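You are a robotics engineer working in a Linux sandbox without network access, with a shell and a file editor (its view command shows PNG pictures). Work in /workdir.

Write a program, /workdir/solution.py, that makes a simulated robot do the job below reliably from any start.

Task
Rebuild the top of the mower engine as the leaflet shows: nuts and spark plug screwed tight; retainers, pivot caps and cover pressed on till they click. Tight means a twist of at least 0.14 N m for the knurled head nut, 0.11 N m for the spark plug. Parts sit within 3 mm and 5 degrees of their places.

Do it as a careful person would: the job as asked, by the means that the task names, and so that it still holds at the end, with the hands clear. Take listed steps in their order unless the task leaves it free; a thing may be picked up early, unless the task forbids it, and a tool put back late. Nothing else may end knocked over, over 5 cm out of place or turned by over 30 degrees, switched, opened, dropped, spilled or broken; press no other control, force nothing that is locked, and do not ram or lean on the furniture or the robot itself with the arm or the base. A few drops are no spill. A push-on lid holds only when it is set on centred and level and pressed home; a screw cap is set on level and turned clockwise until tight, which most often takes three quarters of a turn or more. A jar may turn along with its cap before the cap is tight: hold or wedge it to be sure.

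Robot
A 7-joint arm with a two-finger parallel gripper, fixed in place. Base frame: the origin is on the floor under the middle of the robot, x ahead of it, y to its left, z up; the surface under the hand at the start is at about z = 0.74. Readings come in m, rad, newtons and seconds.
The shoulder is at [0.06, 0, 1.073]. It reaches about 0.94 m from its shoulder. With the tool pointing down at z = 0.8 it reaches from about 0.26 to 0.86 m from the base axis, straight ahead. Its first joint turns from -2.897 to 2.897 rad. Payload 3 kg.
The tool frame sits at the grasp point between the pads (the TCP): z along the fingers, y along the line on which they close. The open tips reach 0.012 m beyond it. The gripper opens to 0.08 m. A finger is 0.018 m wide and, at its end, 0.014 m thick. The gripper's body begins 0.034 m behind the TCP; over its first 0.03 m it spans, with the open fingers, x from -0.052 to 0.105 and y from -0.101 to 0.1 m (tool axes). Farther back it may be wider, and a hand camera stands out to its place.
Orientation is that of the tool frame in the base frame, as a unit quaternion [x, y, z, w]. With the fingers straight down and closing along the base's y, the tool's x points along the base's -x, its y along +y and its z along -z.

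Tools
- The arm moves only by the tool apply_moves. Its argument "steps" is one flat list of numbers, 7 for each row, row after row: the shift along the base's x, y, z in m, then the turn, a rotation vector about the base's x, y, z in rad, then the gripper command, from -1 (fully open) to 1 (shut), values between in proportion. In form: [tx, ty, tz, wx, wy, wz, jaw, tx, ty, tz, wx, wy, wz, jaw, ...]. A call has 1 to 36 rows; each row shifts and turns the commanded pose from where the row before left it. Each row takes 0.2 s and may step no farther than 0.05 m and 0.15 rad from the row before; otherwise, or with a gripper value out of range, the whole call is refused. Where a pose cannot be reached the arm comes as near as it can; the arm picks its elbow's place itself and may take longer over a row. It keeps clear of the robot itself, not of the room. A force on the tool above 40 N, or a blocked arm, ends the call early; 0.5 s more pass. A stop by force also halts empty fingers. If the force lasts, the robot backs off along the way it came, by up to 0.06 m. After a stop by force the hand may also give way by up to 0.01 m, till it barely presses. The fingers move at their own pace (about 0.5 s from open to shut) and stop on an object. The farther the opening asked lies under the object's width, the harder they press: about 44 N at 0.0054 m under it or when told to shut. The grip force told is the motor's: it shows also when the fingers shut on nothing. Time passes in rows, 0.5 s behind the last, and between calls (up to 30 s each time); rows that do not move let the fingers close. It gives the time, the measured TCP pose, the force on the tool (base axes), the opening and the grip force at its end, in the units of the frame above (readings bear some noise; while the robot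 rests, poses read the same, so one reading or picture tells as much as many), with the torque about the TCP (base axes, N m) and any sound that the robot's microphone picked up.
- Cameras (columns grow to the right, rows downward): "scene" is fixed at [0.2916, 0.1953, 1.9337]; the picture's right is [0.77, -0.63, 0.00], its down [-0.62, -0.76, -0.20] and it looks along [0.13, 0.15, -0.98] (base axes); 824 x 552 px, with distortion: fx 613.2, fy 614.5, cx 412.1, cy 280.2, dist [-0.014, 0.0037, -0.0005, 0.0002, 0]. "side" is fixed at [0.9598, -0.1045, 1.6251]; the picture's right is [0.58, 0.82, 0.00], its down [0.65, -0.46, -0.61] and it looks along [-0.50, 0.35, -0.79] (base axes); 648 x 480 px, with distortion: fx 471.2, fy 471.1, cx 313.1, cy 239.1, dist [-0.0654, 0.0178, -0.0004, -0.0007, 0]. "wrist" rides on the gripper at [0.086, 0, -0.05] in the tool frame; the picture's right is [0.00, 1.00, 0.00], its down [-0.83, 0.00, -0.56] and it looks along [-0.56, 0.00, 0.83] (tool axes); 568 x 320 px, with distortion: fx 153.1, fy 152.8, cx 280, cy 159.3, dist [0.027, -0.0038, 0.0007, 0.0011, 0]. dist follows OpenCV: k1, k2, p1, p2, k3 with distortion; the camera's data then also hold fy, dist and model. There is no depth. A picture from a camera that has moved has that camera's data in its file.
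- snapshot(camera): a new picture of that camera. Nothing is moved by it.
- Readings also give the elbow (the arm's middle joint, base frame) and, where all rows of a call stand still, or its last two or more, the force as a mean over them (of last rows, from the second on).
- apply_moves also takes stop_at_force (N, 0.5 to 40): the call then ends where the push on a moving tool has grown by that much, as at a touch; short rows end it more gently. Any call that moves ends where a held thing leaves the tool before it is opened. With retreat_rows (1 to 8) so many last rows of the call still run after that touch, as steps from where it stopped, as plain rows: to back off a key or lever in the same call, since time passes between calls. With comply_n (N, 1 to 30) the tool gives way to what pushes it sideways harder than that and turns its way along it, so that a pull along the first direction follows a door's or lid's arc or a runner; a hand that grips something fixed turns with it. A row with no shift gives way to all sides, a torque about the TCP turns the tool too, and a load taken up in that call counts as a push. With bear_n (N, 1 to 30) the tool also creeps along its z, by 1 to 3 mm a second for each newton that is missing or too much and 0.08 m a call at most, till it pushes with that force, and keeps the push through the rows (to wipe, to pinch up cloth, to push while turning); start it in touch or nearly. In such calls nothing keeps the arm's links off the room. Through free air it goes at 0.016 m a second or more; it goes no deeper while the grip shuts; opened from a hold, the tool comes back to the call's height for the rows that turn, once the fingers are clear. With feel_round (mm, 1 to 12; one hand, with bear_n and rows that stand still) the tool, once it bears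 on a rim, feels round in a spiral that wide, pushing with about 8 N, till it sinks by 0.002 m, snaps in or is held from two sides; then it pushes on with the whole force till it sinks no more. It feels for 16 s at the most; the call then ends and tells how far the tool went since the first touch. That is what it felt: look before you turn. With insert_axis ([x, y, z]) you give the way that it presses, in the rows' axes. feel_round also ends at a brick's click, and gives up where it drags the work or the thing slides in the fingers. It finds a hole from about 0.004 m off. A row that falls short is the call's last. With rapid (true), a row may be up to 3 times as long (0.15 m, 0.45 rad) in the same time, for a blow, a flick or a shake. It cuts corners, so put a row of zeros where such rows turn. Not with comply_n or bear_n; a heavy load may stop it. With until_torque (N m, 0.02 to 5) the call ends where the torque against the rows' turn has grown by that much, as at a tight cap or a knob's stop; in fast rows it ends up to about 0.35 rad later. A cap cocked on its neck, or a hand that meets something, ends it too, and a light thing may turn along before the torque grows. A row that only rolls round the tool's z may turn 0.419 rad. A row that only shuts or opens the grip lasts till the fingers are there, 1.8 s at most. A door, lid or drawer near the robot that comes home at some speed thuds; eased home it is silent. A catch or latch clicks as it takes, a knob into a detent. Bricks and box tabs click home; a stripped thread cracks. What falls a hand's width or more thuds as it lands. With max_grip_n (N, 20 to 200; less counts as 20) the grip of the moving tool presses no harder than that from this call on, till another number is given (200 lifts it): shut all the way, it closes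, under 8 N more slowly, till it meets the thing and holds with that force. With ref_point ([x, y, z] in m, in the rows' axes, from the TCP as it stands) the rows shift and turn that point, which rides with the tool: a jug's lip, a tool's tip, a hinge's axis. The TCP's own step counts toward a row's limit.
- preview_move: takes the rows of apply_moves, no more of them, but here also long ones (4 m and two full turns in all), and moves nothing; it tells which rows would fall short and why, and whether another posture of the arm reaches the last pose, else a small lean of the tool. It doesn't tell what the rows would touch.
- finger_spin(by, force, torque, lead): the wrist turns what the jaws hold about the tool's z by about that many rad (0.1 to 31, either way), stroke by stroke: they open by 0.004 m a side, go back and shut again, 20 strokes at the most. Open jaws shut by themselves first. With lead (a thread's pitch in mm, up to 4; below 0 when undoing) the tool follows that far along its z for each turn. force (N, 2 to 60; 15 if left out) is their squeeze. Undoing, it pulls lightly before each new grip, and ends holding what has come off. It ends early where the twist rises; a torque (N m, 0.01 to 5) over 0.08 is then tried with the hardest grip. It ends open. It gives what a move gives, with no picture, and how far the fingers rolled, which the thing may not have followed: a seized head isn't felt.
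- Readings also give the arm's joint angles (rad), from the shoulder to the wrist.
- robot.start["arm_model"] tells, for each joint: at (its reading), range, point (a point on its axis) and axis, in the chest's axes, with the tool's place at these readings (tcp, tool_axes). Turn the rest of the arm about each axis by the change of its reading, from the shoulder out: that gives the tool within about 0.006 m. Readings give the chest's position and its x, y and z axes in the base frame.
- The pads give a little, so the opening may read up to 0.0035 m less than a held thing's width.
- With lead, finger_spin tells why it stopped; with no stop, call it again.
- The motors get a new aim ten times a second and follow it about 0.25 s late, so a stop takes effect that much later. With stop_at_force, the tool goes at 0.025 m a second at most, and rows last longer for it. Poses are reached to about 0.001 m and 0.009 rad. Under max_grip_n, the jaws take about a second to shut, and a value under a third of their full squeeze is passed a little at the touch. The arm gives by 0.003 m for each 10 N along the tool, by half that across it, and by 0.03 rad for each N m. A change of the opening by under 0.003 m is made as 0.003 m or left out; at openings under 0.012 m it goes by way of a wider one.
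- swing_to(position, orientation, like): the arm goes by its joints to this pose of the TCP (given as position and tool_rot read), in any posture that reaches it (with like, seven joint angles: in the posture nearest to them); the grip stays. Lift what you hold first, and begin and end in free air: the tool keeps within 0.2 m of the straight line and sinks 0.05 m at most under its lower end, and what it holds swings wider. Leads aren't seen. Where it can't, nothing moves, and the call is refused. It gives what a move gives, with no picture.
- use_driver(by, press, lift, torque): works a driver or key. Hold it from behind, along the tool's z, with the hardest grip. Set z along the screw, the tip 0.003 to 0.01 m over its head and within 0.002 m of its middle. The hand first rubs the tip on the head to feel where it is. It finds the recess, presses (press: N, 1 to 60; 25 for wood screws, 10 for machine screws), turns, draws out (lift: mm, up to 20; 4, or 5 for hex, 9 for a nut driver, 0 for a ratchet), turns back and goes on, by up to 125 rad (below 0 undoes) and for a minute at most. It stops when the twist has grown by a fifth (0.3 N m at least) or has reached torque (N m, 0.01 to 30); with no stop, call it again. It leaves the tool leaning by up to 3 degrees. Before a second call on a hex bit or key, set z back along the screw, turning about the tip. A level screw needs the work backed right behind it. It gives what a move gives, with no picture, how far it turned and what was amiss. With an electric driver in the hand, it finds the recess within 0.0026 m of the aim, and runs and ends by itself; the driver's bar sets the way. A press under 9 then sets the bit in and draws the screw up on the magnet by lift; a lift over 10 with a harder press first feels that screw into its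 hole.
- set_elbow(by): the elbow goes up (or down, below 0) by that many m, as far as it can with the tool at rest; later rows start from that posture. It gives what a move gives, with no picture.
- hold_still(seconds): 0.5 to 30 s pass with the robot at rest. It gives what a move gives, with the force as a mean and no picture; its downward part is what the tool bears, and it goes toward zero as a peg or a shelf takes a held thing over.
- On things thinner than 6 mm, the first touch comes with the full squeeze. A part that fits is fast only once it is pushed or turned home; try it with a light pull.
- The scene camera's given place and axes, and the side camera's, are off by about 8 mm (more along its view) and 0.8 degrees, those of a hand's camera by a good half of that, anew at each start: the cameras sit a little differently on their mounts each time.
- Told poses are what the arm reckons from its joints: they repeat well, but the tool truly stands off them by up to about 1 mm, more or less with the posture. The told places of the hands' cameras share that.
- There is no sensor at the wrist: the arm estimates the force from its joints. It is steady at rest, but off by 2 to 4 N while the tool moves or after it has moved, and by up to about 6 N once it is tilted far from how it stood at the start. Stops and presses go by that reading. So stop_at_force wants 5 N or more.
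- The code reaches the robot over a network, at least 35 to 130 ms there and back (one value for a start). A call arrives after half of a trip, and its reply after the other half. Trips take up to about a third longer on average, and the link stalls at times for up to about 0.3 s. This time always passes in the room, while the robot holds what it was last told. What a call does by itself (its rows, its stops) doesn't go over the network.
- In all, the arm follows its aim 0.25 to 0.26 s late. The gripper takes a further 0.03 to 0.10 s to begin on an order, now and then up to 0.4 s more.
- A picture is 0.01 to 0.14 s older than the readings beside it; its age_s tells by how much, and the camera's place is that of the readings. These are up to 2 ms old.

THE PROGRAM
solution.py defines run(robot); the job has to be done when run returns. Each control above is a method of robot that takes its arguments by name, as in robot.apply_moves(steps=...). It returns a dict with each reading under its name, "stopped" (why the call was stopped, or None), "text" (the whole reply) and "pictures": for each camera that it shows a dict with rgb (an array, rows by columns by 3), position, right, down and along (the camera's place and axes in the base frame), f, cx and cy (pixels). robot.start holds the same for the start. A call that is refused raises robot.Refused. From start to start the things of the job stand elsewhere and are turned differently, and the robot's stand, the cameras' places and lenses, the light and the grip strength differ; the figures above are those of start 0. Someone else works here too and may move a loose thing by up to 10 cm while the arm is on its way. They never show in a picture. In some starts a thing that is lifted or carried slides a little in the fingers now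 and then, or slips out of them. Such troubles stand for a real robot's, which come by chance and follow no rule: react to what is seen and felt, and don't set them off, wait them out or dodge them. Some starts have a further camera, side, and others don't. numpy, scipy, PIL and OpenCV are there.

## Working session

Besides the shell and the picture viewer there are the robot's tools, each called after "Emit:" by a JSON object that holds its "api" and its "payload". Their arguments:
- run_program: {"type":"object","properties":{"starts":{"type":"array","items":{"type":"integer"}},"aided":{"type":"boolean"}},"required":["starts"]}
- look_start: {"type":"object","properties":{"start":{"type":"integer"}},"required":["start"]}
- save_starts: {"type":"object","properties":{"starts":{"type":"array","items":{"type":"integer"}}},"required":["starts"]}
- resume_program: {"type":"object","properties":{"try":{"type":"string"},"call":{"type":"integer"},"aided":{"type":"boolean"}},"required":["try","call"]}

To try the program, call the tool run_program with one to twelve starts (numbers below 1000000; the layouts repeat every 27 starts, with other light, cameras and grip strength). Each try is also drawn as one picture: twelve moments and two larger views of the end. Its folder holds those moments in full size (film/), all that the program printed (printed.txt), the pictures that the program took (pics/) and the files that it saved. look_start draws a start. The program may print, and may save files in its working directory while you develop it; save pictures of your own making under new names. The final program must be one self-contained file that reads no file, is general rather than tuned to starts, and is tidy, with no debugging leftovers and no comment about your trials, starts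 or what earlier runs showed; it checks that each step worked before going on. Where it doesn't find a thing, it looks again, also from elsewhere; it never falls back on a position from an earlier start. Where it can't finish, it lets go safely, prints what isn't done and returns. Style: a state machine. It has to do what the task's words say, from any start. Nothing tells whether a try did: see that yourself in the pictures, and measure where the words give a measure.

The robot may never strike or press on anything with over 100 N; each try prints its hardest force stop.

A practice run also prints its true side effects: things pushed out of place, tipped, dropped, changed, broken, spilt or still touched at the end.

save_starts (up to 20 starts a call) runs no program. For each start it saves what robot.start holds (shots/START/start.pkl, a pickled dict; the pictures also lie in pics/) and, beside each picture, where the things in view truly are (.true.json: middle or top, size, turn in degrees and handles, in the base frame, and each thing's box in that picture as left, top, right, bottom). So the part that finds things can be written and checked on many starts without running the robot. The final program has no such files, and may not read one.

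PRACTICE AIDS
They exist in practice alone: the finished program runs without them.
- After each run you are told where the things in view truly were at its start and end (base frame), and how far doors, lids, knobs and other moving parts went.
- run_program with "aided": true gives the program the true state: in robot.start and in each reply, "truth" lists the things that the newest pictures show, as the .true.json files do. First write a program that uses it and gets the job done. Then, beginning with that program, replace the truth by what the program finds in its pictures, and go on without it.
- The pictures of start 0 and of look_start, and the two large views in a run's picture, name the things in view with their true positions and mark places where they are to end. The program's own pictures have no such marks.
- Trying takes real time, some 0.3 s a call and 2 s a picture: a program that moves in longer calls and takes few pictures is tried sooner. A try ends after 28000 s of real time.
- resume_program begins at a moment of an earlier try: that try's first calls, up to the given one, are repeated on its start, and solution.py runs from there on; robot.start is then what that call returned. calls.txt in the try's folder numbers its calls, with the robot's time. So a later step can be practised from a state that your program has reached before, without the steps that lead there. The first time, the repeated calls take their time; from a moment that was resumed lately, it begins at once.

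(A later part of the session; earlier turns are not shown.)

```bash
cd /workdir && cat src/j_skills.py src/k_job.py
```

```text
# ------------------------------------------------------------------------------------------------
# Mounting the parts
# ------------------------------------------------------------------------------------------------

@dataclass(eq=False)
class Step:
    kind: Kind
    place: tuple        # of the part's origin, in the frame of the head or else of the deck
    turns: tuple        # yaws that it may have there; for round parts, the tool's bearings
    lift: float         # how far above its place it is lined up
    opening: float      # of the fingers when they let go
    sweep: float = 0.0  # degrees by which the tool turns it clockwise at one go

    @property
    def on_head(self):
        return self.kind not in (GASKET, HEAD, NUT)


HEAD_TOP = 35.5
TIGHT = 0.22        # N m: more than nuts and plug need, less than the pads slip at
STEPS = [Step(GASKET, (0, 0, 1.5), (0,), 60, 10), Step(HEAD, (0, 0, HEAD_TOP), (0,), 52, 76),
         Step(NUT, (-48, 33, HEAD_TOP), (218, 38), 34, 24, 98),
         Step(NUT, (48, -33, HEAD_TOP), (220, 190, 250, 160, 280), 34, 24, 165),
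         Step(NUT, (48, 33, HEAD_TOP), (240, 60), 34, 24, 98),
         Step(NUT, (-48, -33, HEAD_TOP), (220, 190, 250, 160, 280), 34, 24, 165),
         Step(PLUG, (0, PLUG_Y, -12), (140, 155, 125, 70, 85, 55, 110, 170, 40, 95), 36, 30, 35),
         *[Step(SPRING, (x, 0, 0), (90 - 45 * np.sign(x), 270 - 45 * np.sign(x)), 56, 24) for x in SIDES],
         *[Step(RETAINER, (x, 0, 20), (90 - 45 * np.sign(x), 270 - 45 * np.sign(x)), 36, 24) for x in SIDES],
         *[Step(ROD, (x, ROD_Y, 30.5 - ROD_LENGTH), (90, 270), 150, 12) for x in SIDES],
         *[Step(ROCKER, (x, POST_Y, 30.5), (0, 180), 30, 19) for x in SIDES],
         *[Step(CAP, (x, POST_Y, 34.2), (180, 0), 26, 20) for x in SIDES],
         Step(COVER, (0, 26.8, 0), (0, 180), 64, 80)]


class Fitter(Scooper):
    """Knows how each kind of part is mounted, fastened and checked."""

    def __init__(self, robot):
        super().__init__(robot)
        self.fast = False       # whether the part of the present step is known to hold

    def base(self, step):
        if not step.on_head:
            return self.deck
        heads = [thing.pose for thing in self.mounted if thing.kind is HEAD]
        return heads[0] if heads else self.deck.raised(HEAD_TOP)

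    def tool_at(self, step, load, yaw):
        """The tool pose that has the load in its place."""
        place, held = self.base(step).moved(*step.place, yaw), load.pose.inverse()
        if step.kind.round or step.kind in (ROD, PLUG):
            place = place.moved(yaw=-bearing(held.R))
        return place @ held

    def retreat(self, step, tool):
        """Where the tool draws back to after it has let go."""
        if step.kind is GASKET:
            return tool.shifted(self.deck.R @ [-18, -18, 0] * MM)
        return tool @ at(z=-32 if step.kind is PLUG else -50)

    def plan_mount(self, step, load, gap):
        """(yaw, spot above the place) from which the load can be mounted, or None."""
        planner = self.planner
        near = () if step.kind is PLUG else self.mounted + self.all_of(BLOCK)
        axis = self.base(step)(*step.place)
        tops = {self.tool_at(step, load, yaw * DEG).raised(step.lift): yaw * DEG for yaw in step.turns}

        def suits(top, joints):
            down = top.raised(-step.lift + 4 * (step.kind is PLUG))
            path = [down.spun(-share * step.sweep * DEG, axis) for share in np.linspace(0, 1, 5)]
            path.append(self.retreat(step, path[-1]))
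            return planner.passes(top, joints, path, step.opening, near) is not None

        spot = planner.first(list(tops), gap, load, suits)
        return spot and (tops[spot.pose], spot)

    def usable(self, step):
        """A test of whether a grasp lets the hand mount the part."""
        known = {}

        def test(grasp):
            load = Thing(step.kind, grasp.held.inverse())
            key = tuple(np.round(self.tool_at(step, load, 0).points(100 * np.eye(3)), 4).flat)
            if key not in known:
                known[key] = self.plan_mount(step, load, grasp.width)
            return known[key]

        return test

    def measure_head(self, view):
        head, = [thing for thing in self.mounted if thing.kind is HEAD]
        hiding = [thing for thing in self.mounted if thing.kind not in (HEAD, GASKET)]
        if self.load:
            hiding.append(Thing(self.load.kind, view.hand @ self.load.pose))
        found = fit([view.without(solids_of(hiding))], head_drawing, head.pose,
                    (0.002, 0.002, 0.0005, 0, 0, 0.03), (4, 3, 2, 1.5))
        note("head", match=found.match, seen=found.seen, at=self.deck.local(found.pose.p), yaw=(found.pose.yaw - self.deck.yaw) / DEG)
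        if found.match > 0.5 and found.seen > 0.3:
            head.pose = Pose(np.r_[found.pose.p[:2], head.pose.p[2]], found.pose.R)
        return found

    def measure_load(self, view):
        """Sees whether the load has slid down between the fingers."""
        load, pose = self.load, view.hand @ self.load.pose
        held, *slid = (fit([view], load.kind.drawing, pose.raised(-slide), (0.0003, 0.0003, 0.002, 0, 0, 0), (3, 2, 1.5))
                       for slide in range(0, 13, 3))
        found = max(slid, key=lambda found: found.match)
        note("load", load.kind.name, held=held.match, match=found.match, seen=found.seen, slide=(pose.p - found.pose.p)[2] / MM)
        if found.match > max(held.match + 0.15, 0.45):
            load.pose = view.hand.inverse() @ pose.raised((found.pose.p - pose.p)[2] / MM)

    def measure_rod(self, view):
        """Finds the held rod's tip; the rod stands partly off the pads' middle, partly it leans."""
        pose = view.hand @ self.load.pose
        poses = [pose.shifted(shift * MM) for shift in lattice(*[np.arange(-10, 10.1, 0.8)] * 2, (0,), 0)[:, :3]]
        eye = pose.local(view.camera.p)
        score = contrast(view, poses, rod_tip_drawing(eye)) - contrast(view, poses, flanks(0, 0, 3, -22, -6, eye, 6)) / 2
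        found = fit([view], rod_tip_drawing, poses[np.argmax(score)], ROUND, (1.5, 1.5))
        note("rod tip", match=found.match, shift=(found.pose.p - pose.p) @ view.hand.R / MM)
        if found.match > 0.6:
            lean = turn(np.cross(found.pose.p - pose.p, UP), 0.5 / (ROD_LENGTH * MM))
            self.load.pose = view.hand.inverse() @ Pose(found.pose.p, lean @ pose.R)

    def line_up(self, step):
        """Brings the load above its place and measures both; returns the tool's pose at the place."""
        plan = self.plan_mount(step, self.load, self.arm.gap)
        if plan is None:
            raise Trouble(f"the {step.kind.name} cannot be brought to its place")
        yaw, spot = plan
        self.travel(spot)
        if step.kind is GASKET:
            self.measure_held_gasket()
            return self.tool_at(step, self.load, yaw)
        view = self.arm.look()
        if step.kind is ROD:
            self.measure_rod(view)
        else:
            self.measure_load(view)
        if step.on_head and step.kind is not COVER:
            self.measure_head(view)
        return self.tool_at(step, self.load, yaw)

    def lower(self, goal, careful, newtons=6.0):
        """Lowers the load till it rests, slowly from a height (mm) on; returns how high it rests."""
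        arm = self.arm
        arm.settle(goal.raised(self.above(goal)), 15)
        for _ in range(3):
            height = self.above(goal)
            arm.touch(goal.raised(-5), newtons, careful + 8)
            note("lower", above=self.above(goal), off=goal.local(arm.pose.p)[:2], force=arm.force)
            if arm.dropped:
                raise Trouble(f"the {self.load.kind.name} slipped out of the fingers")
            if self.above(goal) < 2.5 or height - self.above(goal) < 1.5:
                break
        return self.above(goal)

    def feel_in(self, goal, newtons, **options):
        """Feels round for the hole or the pin that the load has missed."""
        clicked = self.arm.press(newtons, feel_round=3, **options)
        note("feel", above=self.above(goal), off=goal.local(self.arm.pose.p), clicked=clicked)
        return clicked

    def is_fast(self):
        """Tries the load with a light pull."""
        arm = self.arm
        start = arm.aim
        before = arm.pose.p[2]
        arm.follow([start.raised(3)], 1)
        risen = (arm.pose.p[2] - before) / MM
        note("pull", risen=risen, force=arm.force)
        arm.follow([start], 1)
        return risen < 1.5

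    def leave(self, step, pose=None):
        """Lets go of the mounted load and draws back."""
        thing = self.let_go(step.opening)
        thing.pose = pose or Pose(self.base(step)(*step.place), thing.pose.level().R)
        self.mounted.append(thing)
        self.arm.glide(self.retreat(step, self.arm.pose), step=12)
        return thing

    # Parts that are only set in place

    def mount_gasket(self, step):
        arm = self.arm
        goal = self.line_up(step)
        for x, y in [(0, 0)] + [(radius * np.cos(a), radius * np.sin(a)) for radius, count in ((1.2, 6), (2.4, 10), (3.6, 14))
                                for a in np.arange(count) * 2 * np.pi / count]:
            there = goal.shifted(self.deck.R @ [x, y, 0] * MM)
            arm.settle(there.raised(np.clip(self.above(goal) + 4, 48, step.lift)), 15)
            if not arm.touch(there.raised(18), 5):
                break
            note("gasket stop", x=x, y=y, above=self.above(goal))
        else:
            raise Trouble("the gasket does not go over the studs")
        thing = self.let_go(step.opening)
        thing.pose = self.deck.moved(*step.place)
        self.mounted.append(thing)
        arm.glide(self.retreat(step, arm.aim), step=4)

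    def mount_head(self, step):
        goal = self.line_up(step)
        if self.lower(goal, 48, 9) > 12:
            self.feel_in(goal, 10)
            self.arm.touch(self.arm.aim.raised(-self.above(goal) - 4), 9)
        if self.above(goal) > 12:
            raise Trouble("the head does not go down over the studs")
        self.leave(step)

    def mount_spring(self, step):
        goal = self.line_up(step)
        if self.lower(goal, 34) > 12:
            raise Trouble("the spring does not go over the valve")
        self.leave(step)

    def mount_rod(self, step):
        goal = self.line_up(step)
        if self.lower(goal, ROD_LENGTH - 30.5 + 8) > 90:
            self.feel_in(goal, 6)
            self.arm.touch(self.arm.aim.raised(-self.above(goal) - 4), 6)
        if self.above(goal) > 55:
            slid = max(self.above(goal) - (ROD_LENGTH - 30.5), 0) % 10
            self.load.pose = self.load.pose.moved(z=-slid)
            raise Trouble("the push rod does not go into its hole")
        self.leave(step)

    def mount_rocker(self, step):
        goal = self.line_up(step)
        if self.lower(goal, 20) > 2.5:
            self.feel_in(goal, 6)
        if self.above(goal) > 2.5:
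            raise Trouble("the rocker does not go over its post")
        self.leave(step)

    # Parts that click home

    def mount_push_fit(self, step):
        arm, name = self.arm, step.kind.name
        goal = self.line_up(step)
        height = self.lower(goal, {RETAINER: 14, CAP: 17, COVER: 58}[step.kind], 7)
        clicked = arm.snapped
        if height > 3.5:
            clicked |= self.feel_in(goal, 24)
        if self.above(goal) > 3.5:
            raise Trouble(f"the {name} does not go on")
        clicked = clicked or arm.press(24) or arm.press(30)
        note("pressed", above=self.above(goal), clicked=clicked, force=arm.force)
        arm.follow([arm.aim.raised(arm.force[2] / 2.5)], 3)
        arm.aim = arm.pose
        if not clicked and not self.is_fast():
            raise Trouble(f"the {name} does not click home")
        self.fast = True
        self.leave(step)

    def fasten_push_fit(self, step, thing):
        """Presses a part home with the finger tips, after it has got away from between them."""
        arm, top = self.arm, max(high[2] for _, high, _ in step.kind.boxes)
        home = Pose(thing.pose(z=top + 12), pointing(self.base(step).yaw + step.turns[0] * DEG))
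        self.come_down_on(home.raised(16), 9)
        arm.touch(home, 7)
        if self.above(home) > 3.5 or not (arm.press(24) or arm.press(30) or self.above(home) < 0.8):
            raise Trouble(f"the {step.kind.name} does not click home")
        arm.glide(arm.aim.raised(50), step=12)

    # Parts that are screwed

    def start_thread(self, step, goal):
        """Turns the load clockwise under a light push till its thread has caught."""
        arm, axis = self.arm, self.base(step)(*step.place)
        for _ in range(3):
            start = arm.aim
            arm.follow([start.raised(-1).spun(-share * step.sweep * DEG, axis) for share in np.linspace(0, 1, 4)])
            arm.follow([arm.aim.raised(1)])
            if self.is_fast():
                return
            arm.follow([start.raised(2).spun(-share * step.sweep * DEG, axis) for share in np.linspace(1, 0, 4)])
            arm.touch(start.raised(-4), 5)
        raise Trouble(f"the {step.kind.name}'s thread does not catch")

    def screw(self, start, sweep, opening, strokes):
        """Turns a part clockwise, hold after hold; True once it has borne TIGHT three times running."""
        arm, stalls = self.arm, 0
        self.come_down_on(start, opening)
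        for k in range(strokes):
            arm.grip(arm.SHUT)
            start = arm.centred(start)
            held = arm.gap > 8
            arm.send(arm.rolls(start, -sweep, arm.SHUT), until_torque=TIGHT)
            if not held or arm.gap < 8 or (arm.stopped and not arm.stalled):
                raise Trouble("the fingers lost their hold while screwing")
            start = arm.centred(start)
            gone = wrap(bearing(start.R) - bearing(arm.pose.R) - sweep / 2) + sweep / 2
            stalls = stalls + 1 if arm.stalled and (gone < 45 * DEG or not stalls) else 0
            note("stall", k, gone=gone / DEG, gap=arm.gap, twist=arm.twist) if arm.stalled else None
            arm.grip(opening)
            if stalls == 3:
                return True
            if not arm.send([(start.spun(-gone), opening)] + arm.rolls(start.spun(-gone), gone, opening)):
                raise Trouble("the fingers met something while screwing")
            arm.learn()
        return False

    def come_down_on(self, tool, opening):
        """Brings the open fingers round a part on the engine."""
        arm = self.arm
        if np.linalg.norm(arm.pose.p - tool.p) > 16 * MM:
            spot = self.planner.first([tool.raised(55)], opening)
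            if spot is None:
                raise Trouble("a part on the engine cannot be reached from above")
            self.travel(spot, opening)
        arm.opening = opening
        arm.settle(tool.raised(max(self.above(tool), 0)))
        if self.above(tool) > 2 and arm.touch(tool, 8, 30):
            raise Trouble("the fingers met something on their way down to the engine")
        arm.settle(tool)

    def mount_nut(self, step):
        goal = self.line_up(step)
        if not 4 < self.lower(goal, 13, 5) < 15:
            raise Trouble("the nut does not meet its stud")
        self.start_thread(step, goal)
        self.let_go(step.opening)
        self.mounted.append(Thing(NUT, Pose(self.deck(*step.place), turn(UP, bearing(goal.R)))))

    def fasten_nut(self, step, nut):
        start = Pose(nut.pose(z=25), pointing(nut.pose.yaw))
        if not self.screw(start, step.sweep * DEG, step.opening, int(10 * 360 / step.sweep)):
            raise Trouble("the nut does not come tight")
        self.arm.glide(self.arm.aim.raised(50), step=12)

    def mount_plug(self, step):
        arm = self.arm
        goal = self.line_up(step)
        if self.lower(goal, 20, 5) > 8:
            self.feel_in(goal, 8, insert_axis=[0.0, 0.0, -1.0])
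        if self.above(goal) > 8:
            raise Trouble("the spark plug does not go into its hole")
        self.start_thread(step, goal)
        self.leave(step)

    def fasten_plug(self, step, plug):
        """Runs the plug down by its insulator and tightens it by its hexagon, between the valves."""
        planner, sweep = self.planner, 80 * DEG
        tops = [Pose(plug.pose(z=106), pointing(self.base(step).yaw + yaw * DEG)) for yaw in (130, 310)]
        spot = planner.first(tops, 30, suits=lambda top, joints: planner.passes(
            top, joints, [top.raised(-69), top.raised(-69).spun(-sweep)], 30, self.mounted) is not None)
        if spot is None:
            raise Trouble("the spark plug cannot be reached from above")
        self.travel(spot, 22)
        self.measure_head(self.arm.look())
        plug.pose = self.base(step).moved(*step.place)
        self.screw(Pose(plug.pose(z=51), spot.pose.R), sweep, 20, 12)
        if not self.screw(Pose(plug.pose(z=37), spot.pose.R), sweep, 29, 24):
            raise Trouble("the spark plug does not come tight")
        self.arm.glide(self.arm.aim.raised(60), step=12)

    def mount(self, step):
        skills = {GASKET: self.mount_gasket, HEAD: self.mount_head, NUT: self.mount_nut, PLUG: self.mount_plug,
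                  SPRING: self.mount_spring, ROD: self.mount_rod, ROCKER: self.mount_rocker}
        skills.get(step.kind, self.mount_push_fit)(step)

    def fasten(self, step):
        skills = {NUT: self.fasten_nut, PLUG: self.fasten_plug, RETAINER: self.fasten_push_fit,
                  CAP: self.fasten_push_fit, COVER: self.fasten_push_fit}
        if step.kind in skills and not self.fast:
            skills[step.kind](step, self.mounted[-1])
        self.fast = True

    def inspect(self, step):
        """Looks, from several sides if need be, whether the last part is at its place."""
        thing, arm = self.mounted[-1], self.arm
        drawing = rod_top_drawing if step.kind is ROD else step.kind.drawing
        target = thing.pose(z=ROD_LENGTH * (step.kind is ROD))
        for yaw in (90, 270, 0, 180) if step.kind in (GASKET, HEAD) or not self.fast else (None, 90, 270, 0):
            view = arm.look() if yaw is None else self.view_from(
                [arm.viewpoint(target, self.deck.yaw + (yaw + more) * DEG, 0, 175) for more in (0, -30, 30)])
            for height in () if view is None else (0,) if self.fast else (0, 3, 6, 9):
                found = fit([view], drawing, thing.pose.raised(height), ROUND if step.kind.round else FLAT, (4, 3, 2, 1.5))
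                note("inspect", step.kind.name, yaw, height, match=found.match, seen=found.seen, at=thing.pose.local(found.pose.p), turn=wrap(found.pose.yaw - thing.pose.yaw) / DEG, share=colour_share(view, thing))
                if found.match > 0.55 and apart(found.pose.p, thing.pose.p) < 3.5:
                    if step.kind is HEAD:
                        self.measure_head(view)
                    return True
        return False


# ------------------------------------------------------------------------------------------------
# The job
# ------------------------------------------------------------------------------------------------

class State(Enum):
    LOCATE = auto()     # find the block and calibrate the camera
    SURVEY = auto()     # find the loose parts
    PREPARE = auto()    # move parts that are in the way now or would be out of reach later
    FETCH = auto()      # take the part for the next step
    MOUNT = auto()      # put it in its place
    FASTEN = auto()     # screw it tight
    CHECK = auto()      # look whether it sits as it should
    RECOVER = auto()    # get clear after a step that did not work
    FINISH = auto()     # let go, get clear and tell what is not done
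    DONE = auto()


class Job(Fitter):
    PATIENCE = 7        # troubles that are borne within one step

    def __init__(self, robot):
        super().__init__(robot)
        self.steps = list(STEPS)
        self.troubles = 0
        self.state = State.LOCATE

    def run(self):
        while self.state is not State.DONE:
            checkpoint(self)
            try:
                self.state = getattr(self, "on_" + self.state.name.lower())()
            except (Trouble, ValueError, LookupError) as trouble:
                print(f"Trouble: {trouble}.")
                note("TROUBLE", trouble, "" if isinstance(trouble, Trouble) else __import__("traceback").format_exc()[-900:])
                self.troubles += 1
                self.state = State.RECOVER if self.troubles <= self.PATIENCE else State.FINISH

    def on_locate(self):
        self.locate_block()
        return State.SURVEY

    def on_survey(self):
        self.survey()
        return State.PREPARE

    def on_prepare(self):
        if self.steps[0].kind is GASKET:
            self.make_room_for_gasket()
        elif self.steps[0].kind is HEAD:
            self.return_stand()
            self.kept_free = []
            self.clear_corners()
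        return State.FETCH

    def on_fetch(self):
        step = self.steps[0]
        parts = [thing for thing in self.loose if thing.kind is step.kind]
        if not parts:
            raise Trouble(f"no {step.kind.name} is in sight")
        if step.kind is GASKET:
            self.take_gasket(parts[0])
            return State.MOUNT
        for part in parts:
            if self.pick(part, mounting_grasps(step.kind), self.usable(step)):
                return State.MOUNT
        self.relocate(parts[0])
        return State.FETCH

    def on_mount(self):
        self.mount(self.steps[0])
        return State.FASTEN

    def on_fasten(self):
        self.fasten(self.steps[0])
        return State.CHECK

    def on_check(self):
        step = self.steps[0]
        if not self.inspect(step):
            self.mounted.pop()
            self.fast = False
            raise Trouble(f"the {step.kind.name} is not in its place")
        if not self.fast:
            return State.FASTEN
        self.steps.pop(0)
        self.troubles, self.fast = 0, False
        return State.PREPARE if self.steps else State.FINISH

    def on_recover(self):
        step, self.care = self.steps[0], 6.0
        lost = self.get_clear()
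        if self.deck is None:
            return State.LOCATE
        if lost and apart(lost.pose.p, self.base(step)(*step.place)) < 10:
            self.mounted.append(Thing(lost.kind, Pose(self.base(step)(*step.place), lost.pose.level().R)))
        elif lost:
            self.loose.append(Thing(lost.kind, Pose.flat(*lost.patch.p[:2], self.level, lost.patch.yaw) @ lost.kind.rest))
        elif self.load:
            again = self.load.kind is step.kind and self.troubles % 3 and self.usable(step)(self.grasp)
            if again or self.load.kind is GASKET:
                return State.MOUNT
            self.set_aside()
        if len(self.mounted) + len(self.steps) > len(STEPS):
            return State.CHECK
        return State.PREPARE if self.knows_all and self.troubles % 3 else State.SURVEY

    def on_finish(self):
        arm = self.arm
        with suppress(Trouble):
            if self.steps and self.get_clear() is None and self.load:
                self.put_down(lambda there: True)
        with suppress(Trouble):
            if self.load:
                arm.touch(arm.aim.raised((self.level - arm.aim.p[2]) / MM), 6, 0)
                self.let_go(arm.gap + 12)
            self.rise()
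        print("Not done: " + ", ".join(step.kind.name for step in self.steps) + "."
              if self.steps else "The engine's top is rebuilt.")
        return State.DONE

    def make_room_for_gasket(self):
        """Clears what would be in the way of the scoop, and brings the stand within reach."""
        (gasket,), (stand,) = self.all_of(GASKET), self.all_of(STAND)
        self.slants = [slant for slant in SLANTS if self.plan_mount(STEPS[0], scooped(slant), 1.5)]
        way, hold, slant = self.plan_scoop(stand)
        self.kept_free = self.scoop_room(stand, way, hold, slant)
        for thing in [thing for thing in self.loose if thing is not gasket and self.in_the_way(thing.solids)]:
            self.relocate(thing)
        if way:
            if not self.measure_gasket(gasket, stand):
                raise Trouble("the gasket has been moved")
            way[0] = stand.pose
            self.stand_moves.append((way, hold))
            self.slide_stand(way, hold)
            gasket.pose = stand.pose.moved(y=20)

    def clear_corners(self):
        """Moves the parts that could not be reached any more once the head is on."""
        ahead = [Thing(HEAD, self.deck.raised(HEAD_TOP)), Thing(PLUG, self.deck.moved(0, PLUG_Y, HEAD_TOP - 12))]
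        planner = Planner(self.chain, self.level, self.fixed + ahead)
        for thing in [thing for thing in self.loose if thing.kind not in (HEAD, ROD)]:
            if not self.plan_pick(thing, plain_grasps(thing.kind), planner=planner):
                self.relocate(thing)

    def relocate(self, thing, waiting=()):
        """Moves a thing to a place from which it can be mounted, and first what is in its way."""
        note("relocate", thing.kind.name, at=self.deck.local(thing.pose.p))
        if not self.pick(thing, plain_grasps(thing.kind)):
            self.search(thing)
            for self.care in (6.0, 2.5):
                if self.pick_cornered(thing, waiting):
                    break
            else:
                raise Trouble(f"the {thing.kind.name} cannot be reached")
        self.rise()
        self.care = 6.0
        self.set_aside()

    def pick_cornered(self, thing, waiting):
        """Picks a thing up by any hold, after moving the loose things that keep the hand from it."""
        choice = plain_grasps(thing.kind)
        if self.pick(thing, choice + self.planner.makeshift_grasps(thing)):
            return True
        others = [other for other in self.loose if other.kind is not ROD and other not in (thing, *waiting)]
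        planner = Planner(self.chain, self.level, [one for one in self.things if one not in others], self.care)
        choice += planner.makeshift_grasps(thing)
        plan = self.plan_pick(thing, choice, planner=planner)
        if plan is None:
            return False
        grasp, spot = plan
        kept_free, care = self.kept_free, self.care
        self.kept_free = kept_free + self.sweep(between(spot.pose, thing.pose @ grasp.tool, 12, 0.1), grasp.opening)
        for other in [other for other in others if self.in_the_way(other.solids)]:
            self.relocate(other, (thing, *waiting))
        self.kept_free, self.care = kept_free, care
        return self.pick(thing, choice)

    def set_aside(self):
        """Puts the load down at a place from which it can be mounted."""
        kind = self.load.kind
        step = next(step for step in self.steps if step.kind is kind)
        holds = list(filter(self.usable(step), mounting_grasps(kind)))
        self.put_down(lambda there: not holds or self.plan_pick(there, holds))


def run(robot):
    Job(robot).run()
```

```bash
cd /workdir && cat src/g_arm.py src/h_plan.py
```

```text
# ------------------------------------------------------------------------------------------------
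# Moving
# ------------------------------------------------------------------------------------------------

def between(a, b, step, angle):
    """Evenly spaced poses from a (left out) to b, at most step (mm) and angle apart."""
    shift, twist = b.p - a.p, rotvec(b.R @ a.R.T)
    count = int(np.ceil(max(np.linalg.norm(shift) / (step * MM), np.linalg.norm(twist) / angle, 1e-6)))
    return [Pose(a.p + shift * k / count, turn(twist, k / count) @ a.R) for k in range(1, count + 1)]


class Arm:
    """The robot's controls in terms of poses and millimetres, and its latest readings."""

    SHUT = 0.0

    def __init__(self, robot):
        self.robot = robot
        self.chain = Chain(robot.start)
        self.mount = np.zeros(6)
        self.read(robot.start)
        self.aim, self.aim_known = self.pose, False
        self.opening = min(self.gap, 80.0) if robot.start["grip_force"] < 3 else self.SHUT
        self.eye = self.pose.inverse() @ View(robot.snapshot(camera="wrist")["pictures"]["wrist"]).told

    def read(self, reply):
        self.reply, self.chain.effort = reply, 0
        self.pose = Pose(reply["position"], Rotation.from_quat(reply["tool_rot"]).as_matrix())
        self.joints = np.array(reply["joint angles"])
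        self.gap = reply["finger_gap"] / MM
        self.force = np.array(reply.get("mean force", reply["ft_force"]))
        self.twist = reply["wrist_torque"][2]
        self.stopped = reply["stopped"] or any("out of reach" in name for name in reply)
        self.stalled = "torque grew" in str(self.stopped)
        self.dropped = "left the tool" in str(self.stopped)
        self.snapped = any(word in str(reply.get("heard", "")) for word in ("snap", "click"))

    def send(self, stops, **options):
        """Runs one row for each (pose, opening); False if the robot stopped short."""
        for first in range(0, len(stops), 36):
            steps = []
            for pose, opening in stops[first:first + 36]:
                steps += [*(pose.p - self.aim.p), *rotvec(pose.R @ self.aim.R.T), 1 - opening / 40]
                self.aim, self.opening = pose, opening
            try:
                self.read(self.robot.apply_moves(steps=[float(v) for v in steps], **options))
            except self.robot.Refused as refusal:
                self.aim, self.aim_known = self.pose, False
                raise Trouble(f"a move was refused ({refusal})") from refusal
            if self.stopped or "bear_n" in options:
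                self.aim, self.aim_known = self.pose, False
            if self.stopped:
                return False
        return True

    def follow(self, poses, step=40.0, **options):
        """Goes along straight lines through the poses; False if the robot stopped short."""
        rows = [self.aim]
        for pose in poses:
            rows += between(rows[-1], pose, step, 0.14) + [pose]
        return self.send([(pose, self.opening) for pose in rows[1:] + rows[-1:]], **options)

    def glide(self, *poses, step=40.0):
        """Goes through free air."""
        if not self.follow(poses, step):
            raise Trouble("the arm was stopped on its way")
        self.learn()

    def learn(self):
        """Learns from the readings of a free tool where the commanded pose stands."""
        shift, twist = self.pose.p - self.aim.p, rotvec(self.pose.R @ self.aim.R.T)
        if np.linalg.norm(shift) > 20 * MM:
            self.aim = self.pose
            raise Trouble("the arm fell short of its goal")
        gain = 0.4 if self.aim_known and np.linalg.norm(shift) < 2 * MM else 1.0
        self.aim = Pose(self.aim.p + gain * shift, turn(twist, gain) @ self.aim.R)
        self.aim_known = True

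    def settle(self, pose, step=40.0):
        """Glides to the pose and corrects what is left."""
        for _ in range(3):
            self.glide(pose, step=step)
            if (np.linalg.norm(self.pose.p - pose.p) < 0.55 * MM
                    and np.linalg.norm(rotvec(self.pose.R @ pose.R.T)) < 0.009):
                break

    def touch(self, pose, newtons=6.0, careful=100.0):
        """Goes toward the pose, most slowly for the last stretch (mm); True if it met something."""
        left = self.aim.p - pose.p
        near = pose.shifted(left * min(1, careful * MM / (np.linalg.norm(left) + 1e-9)))
        rows = between(self.aim, near, 5, 0.1) + between(near, pose, 2.4, 0.1) + [pose] * 2
        return not self.send([(row, self.opening) for row in rows], stop_at_force=newtons)

    def press(self, newtons, rows=10, **options):
        """Bears on the work along the fingers; True if it was heard to click home."""
        self.send([(self.aim, self.opening)] * rows, bear_n=newtons, **options)
        return self.snapped

    def rolls(self, start, angle, opening):
        """Rows that turn an upright tool about its own axis and let it come to rest."""
        count = int(abs(angle) / 0.4) + 1
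        return [(start.spun(angle * min(k, count) / count), opening) for k in range(1, count + 2)]

    def centred(self, pose):
        """The pose, shifted toward where the fixed thing between the jaws has drawn the tool."""
        across = self.pose.R[:, 1] * [1, 1, 0]
        return pose.shifted(across * (across @ (self.pose.p - pose.p)) / 2)

    def swing(self, pose, joints):
        """Goes to the pose by the joints; False if the robot finds no way."""
        try:
            self.read(self.robot.swing_to(
                position=pose.p.tolist(), orientation=Rotation.from_matrix(pose.R).as_quat().tolist(),
                like=joints.tolist()))
        except self.robot.Refused:
            return False
        self.aim, self.aim_known = self.pose, False
        if self.stopped:
            raise Trouble("a swing was stopped")
        return True

    def grip(self, opening, **options):
        self.send([(self.aim, float(np.clip(opening, 0, 80)))], **options)

    def look(self):
        picture = self.robot.snapshot(camera="wrist")["pictures"]["wrist"]
        return View(picture, self.mount, self.pose, self.gap)

    def overview(self):
        return View(self.robot.snapshot(camera="scene")["pictures"]["scene"])

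    def viewpoint(self, target, yaw, pitch, distance):
        """The tool pose that has the target in the middle of the picture, distance (mm) away."""
        R = pointing(yaw, pitch)
        return Pose(target - R @ self.eye(0, 0, distance), R)


# ------------------------------------------------------------------------------------------------
# Grasps
# ------------------------------------------------------------------------------------------------

@dataclass(eq=False)
class Grasp:
    tool: Pose          # the tool in the thing's frame before the jaws close ...
    held: Pose          # ... and after they have pulled the thing straight
    width: float
    opening: float
    cost: float = 0.0


@dataclass
class Seat:
    """A place where the jaws can close on a thing, in the frame of its patch on the table."""
    width: float
    tips: float         # height of the finger tips, and the highest that still gives a hold
    highest: float
    yaws: tuple
    ys: tuple = (0,)
    spare: float = 9.0
    skew: float = 0.0   # degrees by which the closing jaws may turn the thing
    cost: float = 0.0

    def grasp(self, kind, y, yaw, pitch, skew=0.0, roll=0.0, aside=0.0, spare=None, along=None):
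        opening = min(self.width / np.cos(skew) + 18 * abs(np.tan(skew)) + (spare or self.spare), 80)
        along = np.clip(pitch / (6 * DEG), -3.5, 3.5) if along is None else along
        height = max(self.tips, 2 + (9 - along * np.sign(pitch)) * np.sin(abs(pitch))
                     + (opening / 2 + 14 + abs(aside)) * np.sin(abs(roll)))
        if height + self.width / 2 * np.sin(abs(roll)) > self.highest:
            return None
        frame = kind.rest.inverse() @ at(0, y, height)
        held = frame @ at(R=pointing(yaw, pitch)) @ at(-along, 0, -12)
        tool = (frame @ at(R=pointing(yaw + skew, pitch) @ turn([1, 0, 0], roll))
                @ at(-along, aside, -12))
        return Grasp(tool, held, self.width, opening,
                     self.cost + (abs(pitch) / 2 + abs(skew) / 3 + abs(roll)) / DEG + abs(y - self.ys[0]) / 3)


ANY_YAW, ACROSS, ALONG = tuple(range(0, 360, 15)), (90, 270), (0, 180)
SEATS = {
    HEAD: [Seat(59, 35.5, 40, ACROSS, (1,), 15)],
    COVER: [Seat(66.4, 38, 45, ACROSS, (0,), 14), Seat(18, 58, 63, ANY_YAW, spare=14, skew=8, cost=10)],
    ROCKER: [Seat(16, 2, 7, ACROSS, (0, -12, 12, -23, 23), skew=40),
             Seat(66, 2, 7, ALONG, spare=14, skew=14, cost=10)],
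    PLUG: [Seat(13, 3, 8.5, ACROSS, (-10, -20, -30, 33), 11, 35, 10), Seat(23, 3, 8.5, ACROSS, (12,), 9, 30, 10),
           Seat(70, 3, 8.5, ALONG, spare=10, cost=30)],
    ROD: [Seat(6, ROD_LENGTH - 14, ROD_LENGTH, ACROSS, spare=14),
          Seat(6, ROD_LENGTH - 14, ROD_LENGTH, ANY_YAW, spare=14, cost=15)],
    NUT: [Seat(18, 6, 13, ANY_YAW, spare=10)],
    SPRING: [Seat(20, 11, 14, ANY_YAW)],
    RETAINER: [Seat(20, 2, 5.8, ANY_YAW)],
    CAP: [Seat(14.6, 7.5, 12, ANY_YAW)],
}


def plain_grasps(kind, seats=None, pitches=(0, -10, 10, -20, 18, -30, -40)):
    grasps = [seat.grasp(kind, y, yaw * DEG, pitch * DEG) for seat in seats or SEATS[kind]
              for y in seat.ys for yaw in seat.yaws for pitch in pitches]
    return [grasp for grasp in grasps if grasp]


def mounting_grasps(kind):
    """The holds from which a thing can be put in its place."""
    if kind is PLUG:
        tools = [PLUG.rest.inverse() @ at(0, -13, 16.5, pointing(-90 * DEG, -pitch * DEG)) for pitch in (35, 42, 28)]
        return [Grasp(tool, tool, 13, 24, 7 * k) for k, tool in enumerate(tools)]
    if kind is ROD:
        return plain_grasps(kind)
    return plain_grasps(kind, [replace(SEATS[kind][0], ys=SEATS[kind][0].ys[:1])], (0,))


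def makeshift_grasp(kind, genes):
    """A skewed, leant and lopsided hold from nine numbers between 0 and 1; None if it is no hold."""
    seat = SEATS[kind][int(genes[0] * len(SEATS[kind]))]
    pitch, skew, roll, aside, spare, along = 2 * genes[3:9] - 1
    spare = 5.5 + abs(spare) * (seat.spare - 5.5)
    yaw = 360 * genes[2] if kind.round else seat.yaws[int(genes[2] * len(seat.yaws))]
    return seat.grasp(kind, seat.ys[int(genes[1] * len(seat.ys))], yaw * DEG, (40 * pitch - 12) * DEG,
                      skew * seat.skew * DEG, roll * 16 * DEG * (kind not in (HEAD, COVER)),
                      aside * (spare / 2 - 1.5), spare, 4 * along)


def load_balls(thing):
    """Balls that cover a thing, in the frame in which its pose is given."""
    points = []
    for low, high, radius in thing.kind.boxes:
        ticks = [np.unique(np.linspace(a, b, int((b - a) / 16) + 2)) for a, b in zip(low, high)]
        points.append(lattice(*ticks, 0)[:, :3])
        points += [ring(*corner, radius, 6) for corner in lattice(*[t[[0, -1]] for t in ticks[:2]], ticks[2], 0)[:, :3]]
    points = np.unique(np.vstack(points), axis=0)
    return np.c_[thing.pose.points(points) / MM, np.full(len(points), 4.0)]


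# ------------------------------------------------------------------------------------------------
# Planning
# ------------------------------------------------------------------------------------------------

@dataclass
class Spot:
    """A tool pose with its posture, and the way from there up to where the arm can swing freely."""
    pose: Pose
    joints: np.ndarray
    way: list
    top_joints: np.ndarray


class Planner:
    """Knows where everything stands and finds ways for the arm that keep clear of it."""

    HOVER = 50.0
    MOST_TWIST = 1.25   # of the upper arm, in a posture that is chosen freely
    SWIVELS = (0.0, 0.45, -0.45, 0.8, -0.8)

    def __init__(self, chain, table, things, care=6.0):
        self.chain, self.table, self.things = chain, table, things
        self.care = care    # the room that the hand's body is given; the arm gets twice as much
        foot = Pose(np.r_[chain.shoulder[:2], table])
        self.body = [Solid(foot, *upright(100, -100, 220)), Solid(foot, *upright(130, 220, 420))]

    def rate(self, poses, gap, but=(), load=None, seed=None, swivel=None):
        """The room (mm) to spare at each tool pose, below 0 if there is none, and the postures."""
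        solids = solids_of(thing for thing in self.things if thing not in but)
        balls = np.array([hand_balls(one, self.care) for one in np.atleast_1d(gap)])
        if load is not None:
            balls = np.concatenate([balls, load_balls(load)[None]], 1)
        radii = balls[0, :, 3]
        centres = (np.array([pose.p for pose in poses])[:, None]
                   + balls[..., :3] @ np.array([pose.R.T for pose in poses]) * MM)
        spare = room(solids + self.body, centres, radii)
        spare[((centres[..., 2] - self.table) / MM - radii).min(1) < -0.5] = -99
        q, some = np.zeros((len(poses), 7)), np.flatnonzero(spare > -10)
        if len(some):
            seed = None if seed is None else np.broadcast_to(seed, q.shape)[some]
            swivel = None if swivel is None else np.broadcast_to(swivel, len(q))[some]
            q[some], good = self.chain.solve([poses[k] for k in some], swivel, seed)
            good &= abs(q[some, 2]) < (self.MOST_TWIST if seed is None else np.pi)
            centres, radii = self.chain.arm_balls(q[some])
            radii = radii + 2 * self.care
            good &= ((centres[..., 2] - self.table) / MM - radii).min(1) > 0
            spare[some] = np.where(good, np.minimum(spare[some], room(solids, centres, radii)), -99)
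        return spare, q

    def passes(self, start, joints, poses, gap, but=(), load=None, margin=0.0):
        """The posture at the end of straight lines through the poses, or None if they are barred."""
        path = [start]
        for pose in poses:
            path += between(path[-1], pose, 12, 0.1)
        rolls = np.cumsum([0] + [rotvec(a.R.T @ b.R)[2] for a, b in zip(path, path[1:])])
        spare, q = self.rate(path, gap, but, load, joints + np.outer(rolls, np.eye(7)[6]))
        smooth = abs(np.diff(q, axis=0)).max() < 0.5
        least = min(max(spare[0], -8) - 0.5, max(spare[-1] - 0.5, 0), margin)
        return q[-1] if smooth and spare[1:].min() >= least else None

    def way_up(self, pose, joints, gap, load=None):
        """A Spot for the pose, or None if there is no way from it up above everything."""
        balls = np.vstack([hand_balls(gap, self.care)] + ([] if load is None else [load_balls(load)]))
        azimuth, radius = self.chain.azimuth(pose.p), self.chain.radius(pose.p)
        lean = rotvec(pose.R @ pointing(bearing(pose.R)).T)
        tops = []
        for aside, wanted, upright_share in itertools.product(
                (0, 0.25, -0.25), (np.clip(radius, 0.38, 0.7), 0.62, 0.48), (0, 1)):
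            R = turn(UP, aside) @ turn(lean, -upright_share) @ pose.R
            height = self.table + (320 - ((balls[:, :3] @ R[2]) - balls[:, 3]).min()) * MM
            tops.append(Pose(np.r_[self.chain.shoulder[:2], max(height, pose.p[2])]
                             + wanted * heading(azimuth + aside), R))
        spare, _ = self.rate(tops, gap, (), load, joints)
        tops = [top for top, free in zip(tops, spare) if free > 0][:8]
        for shift in (0 * UP, 50 * UP, -50 * pose.R[:, 2], 120 * UP, -120 * pose.R[:, 2], 220 * UP):
            first = pose.shifted(shift * MM)
            halfway = self.passes(pose, joints, [first], gap, (), load)
            for top in tops if halfway is not None else ():
                end = self.passes(first, halfway, [top], gap, (), load)
                if end is not None and abs(end[2]) < max(1.4, abs(joints[2]) + 0.2):
                    return Spot(pose, joints, [first, top], end)
        return None

    def first(self, poses, gap, load=None, suits=None):
        """The Spot of the first of the tool poses that has room and whose posture suits, or None."""
        for swivel in self.SWIVELS:
            spare, q = self.rate(poses, gap, (), load, swivel=swivel)
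            for k in np.flatnonzero(spare >= 0)[:24]:
                spot = (suits is None or suits(poses[k], q[k])) and self.way_up(poses[k], q[k], gap, load)
                if spot:
                    return spot
        return None

    def grasps(self, thing, choice, but=()):
        """(grasp, posture) for those of the grasps that have room, the most promising first."""
        for swivel in self.SWIVELS:
            spare, q = self.rate([thing.pose @ grasp.tool for grasp in choice],
                                 [grasp.opening for grasp in choice], (thing, *but), swivel=swivel)
            cost = ([grasp.cost for grasp in choice] + 10 * np.maximum(abs(q[:, 6]) - 2.2, 0)
                    + 30 * np.maximum(1.0 - q[:, 3], 0) - 12 / self.care * np.minimum(spare, 8))
            yield from [(choice[k], q[k]) for k in np.argsort(cost) if spare[k] >= 0][:10]

    def makeshift_grasps(self, thing):
        """Holds for a thing in a tight corner, bred from random ones for the room that they leave."""
        dice, bred = np.random.default_rng(0), []
        brood = dice.random((3000, 10))
        for spread in (0.12, 0.1, 0.07, 0.05, 0.04, 0.03, 0.02, 0):
            grasps = [makeshift_grasp(thing.kind, genes) for genes in brood]
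            brood, grasps = brood[[bool(grasp) for grasp in grasps]], list(filter(None, grasps))
            swivels = np.take(self.SWIVELS, np.int32(brood[:, 9] * len(self.SWIVELS)))
            spare, q = self.rate([thing.pose @ grasp.tool for grasp in grasps],
                                 [grasp.opening for grasp in grasps], (thing,), swivel=swivels)
            merit = np.minimum(spare, 5) - [0.03 * grasp.cost for grasp in grasps] - 10 * np.maximum(0.8 - q[:, 3], 0)
            best = np.argsort(-merit)[:40]
            bred += [grasps[k] for k in best if spare[k] >= 0]
            brood = np.clip(brood[np.tile(best, 12)] + spread * dice.normal(size=(480, 10)), 0, 0.999)
            note("bred", thing.kind.name, spare=spare[best[0]], q4=q[best[0], 3], swivel=swivels[best[0]], n=len(bred)) if not spread else None
        return bred

    def approach(self, thing, grasp, joints, load=None):
        """The Spot from which the tool goes straight to the grasp and comes back, or None."""
        tool = thing.pose @ grasp.tool
        inward = -heading(self.chain.azimuth(tool.p))
        for back in (-tool.R[:, 2], UP, unit(UP + 0.5 * inward), unit(UP - 0.5 * inward)):
            hover = tool.shifted(back * self.HOVER * MM)
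            there = self.passes(tool, joints, [hover], grasp.opening, (thing,))
            if there is not None:
                spot = self.way_up(hover, there, grasp.opening, load)
                if spot:
                    return spot
        return None
```

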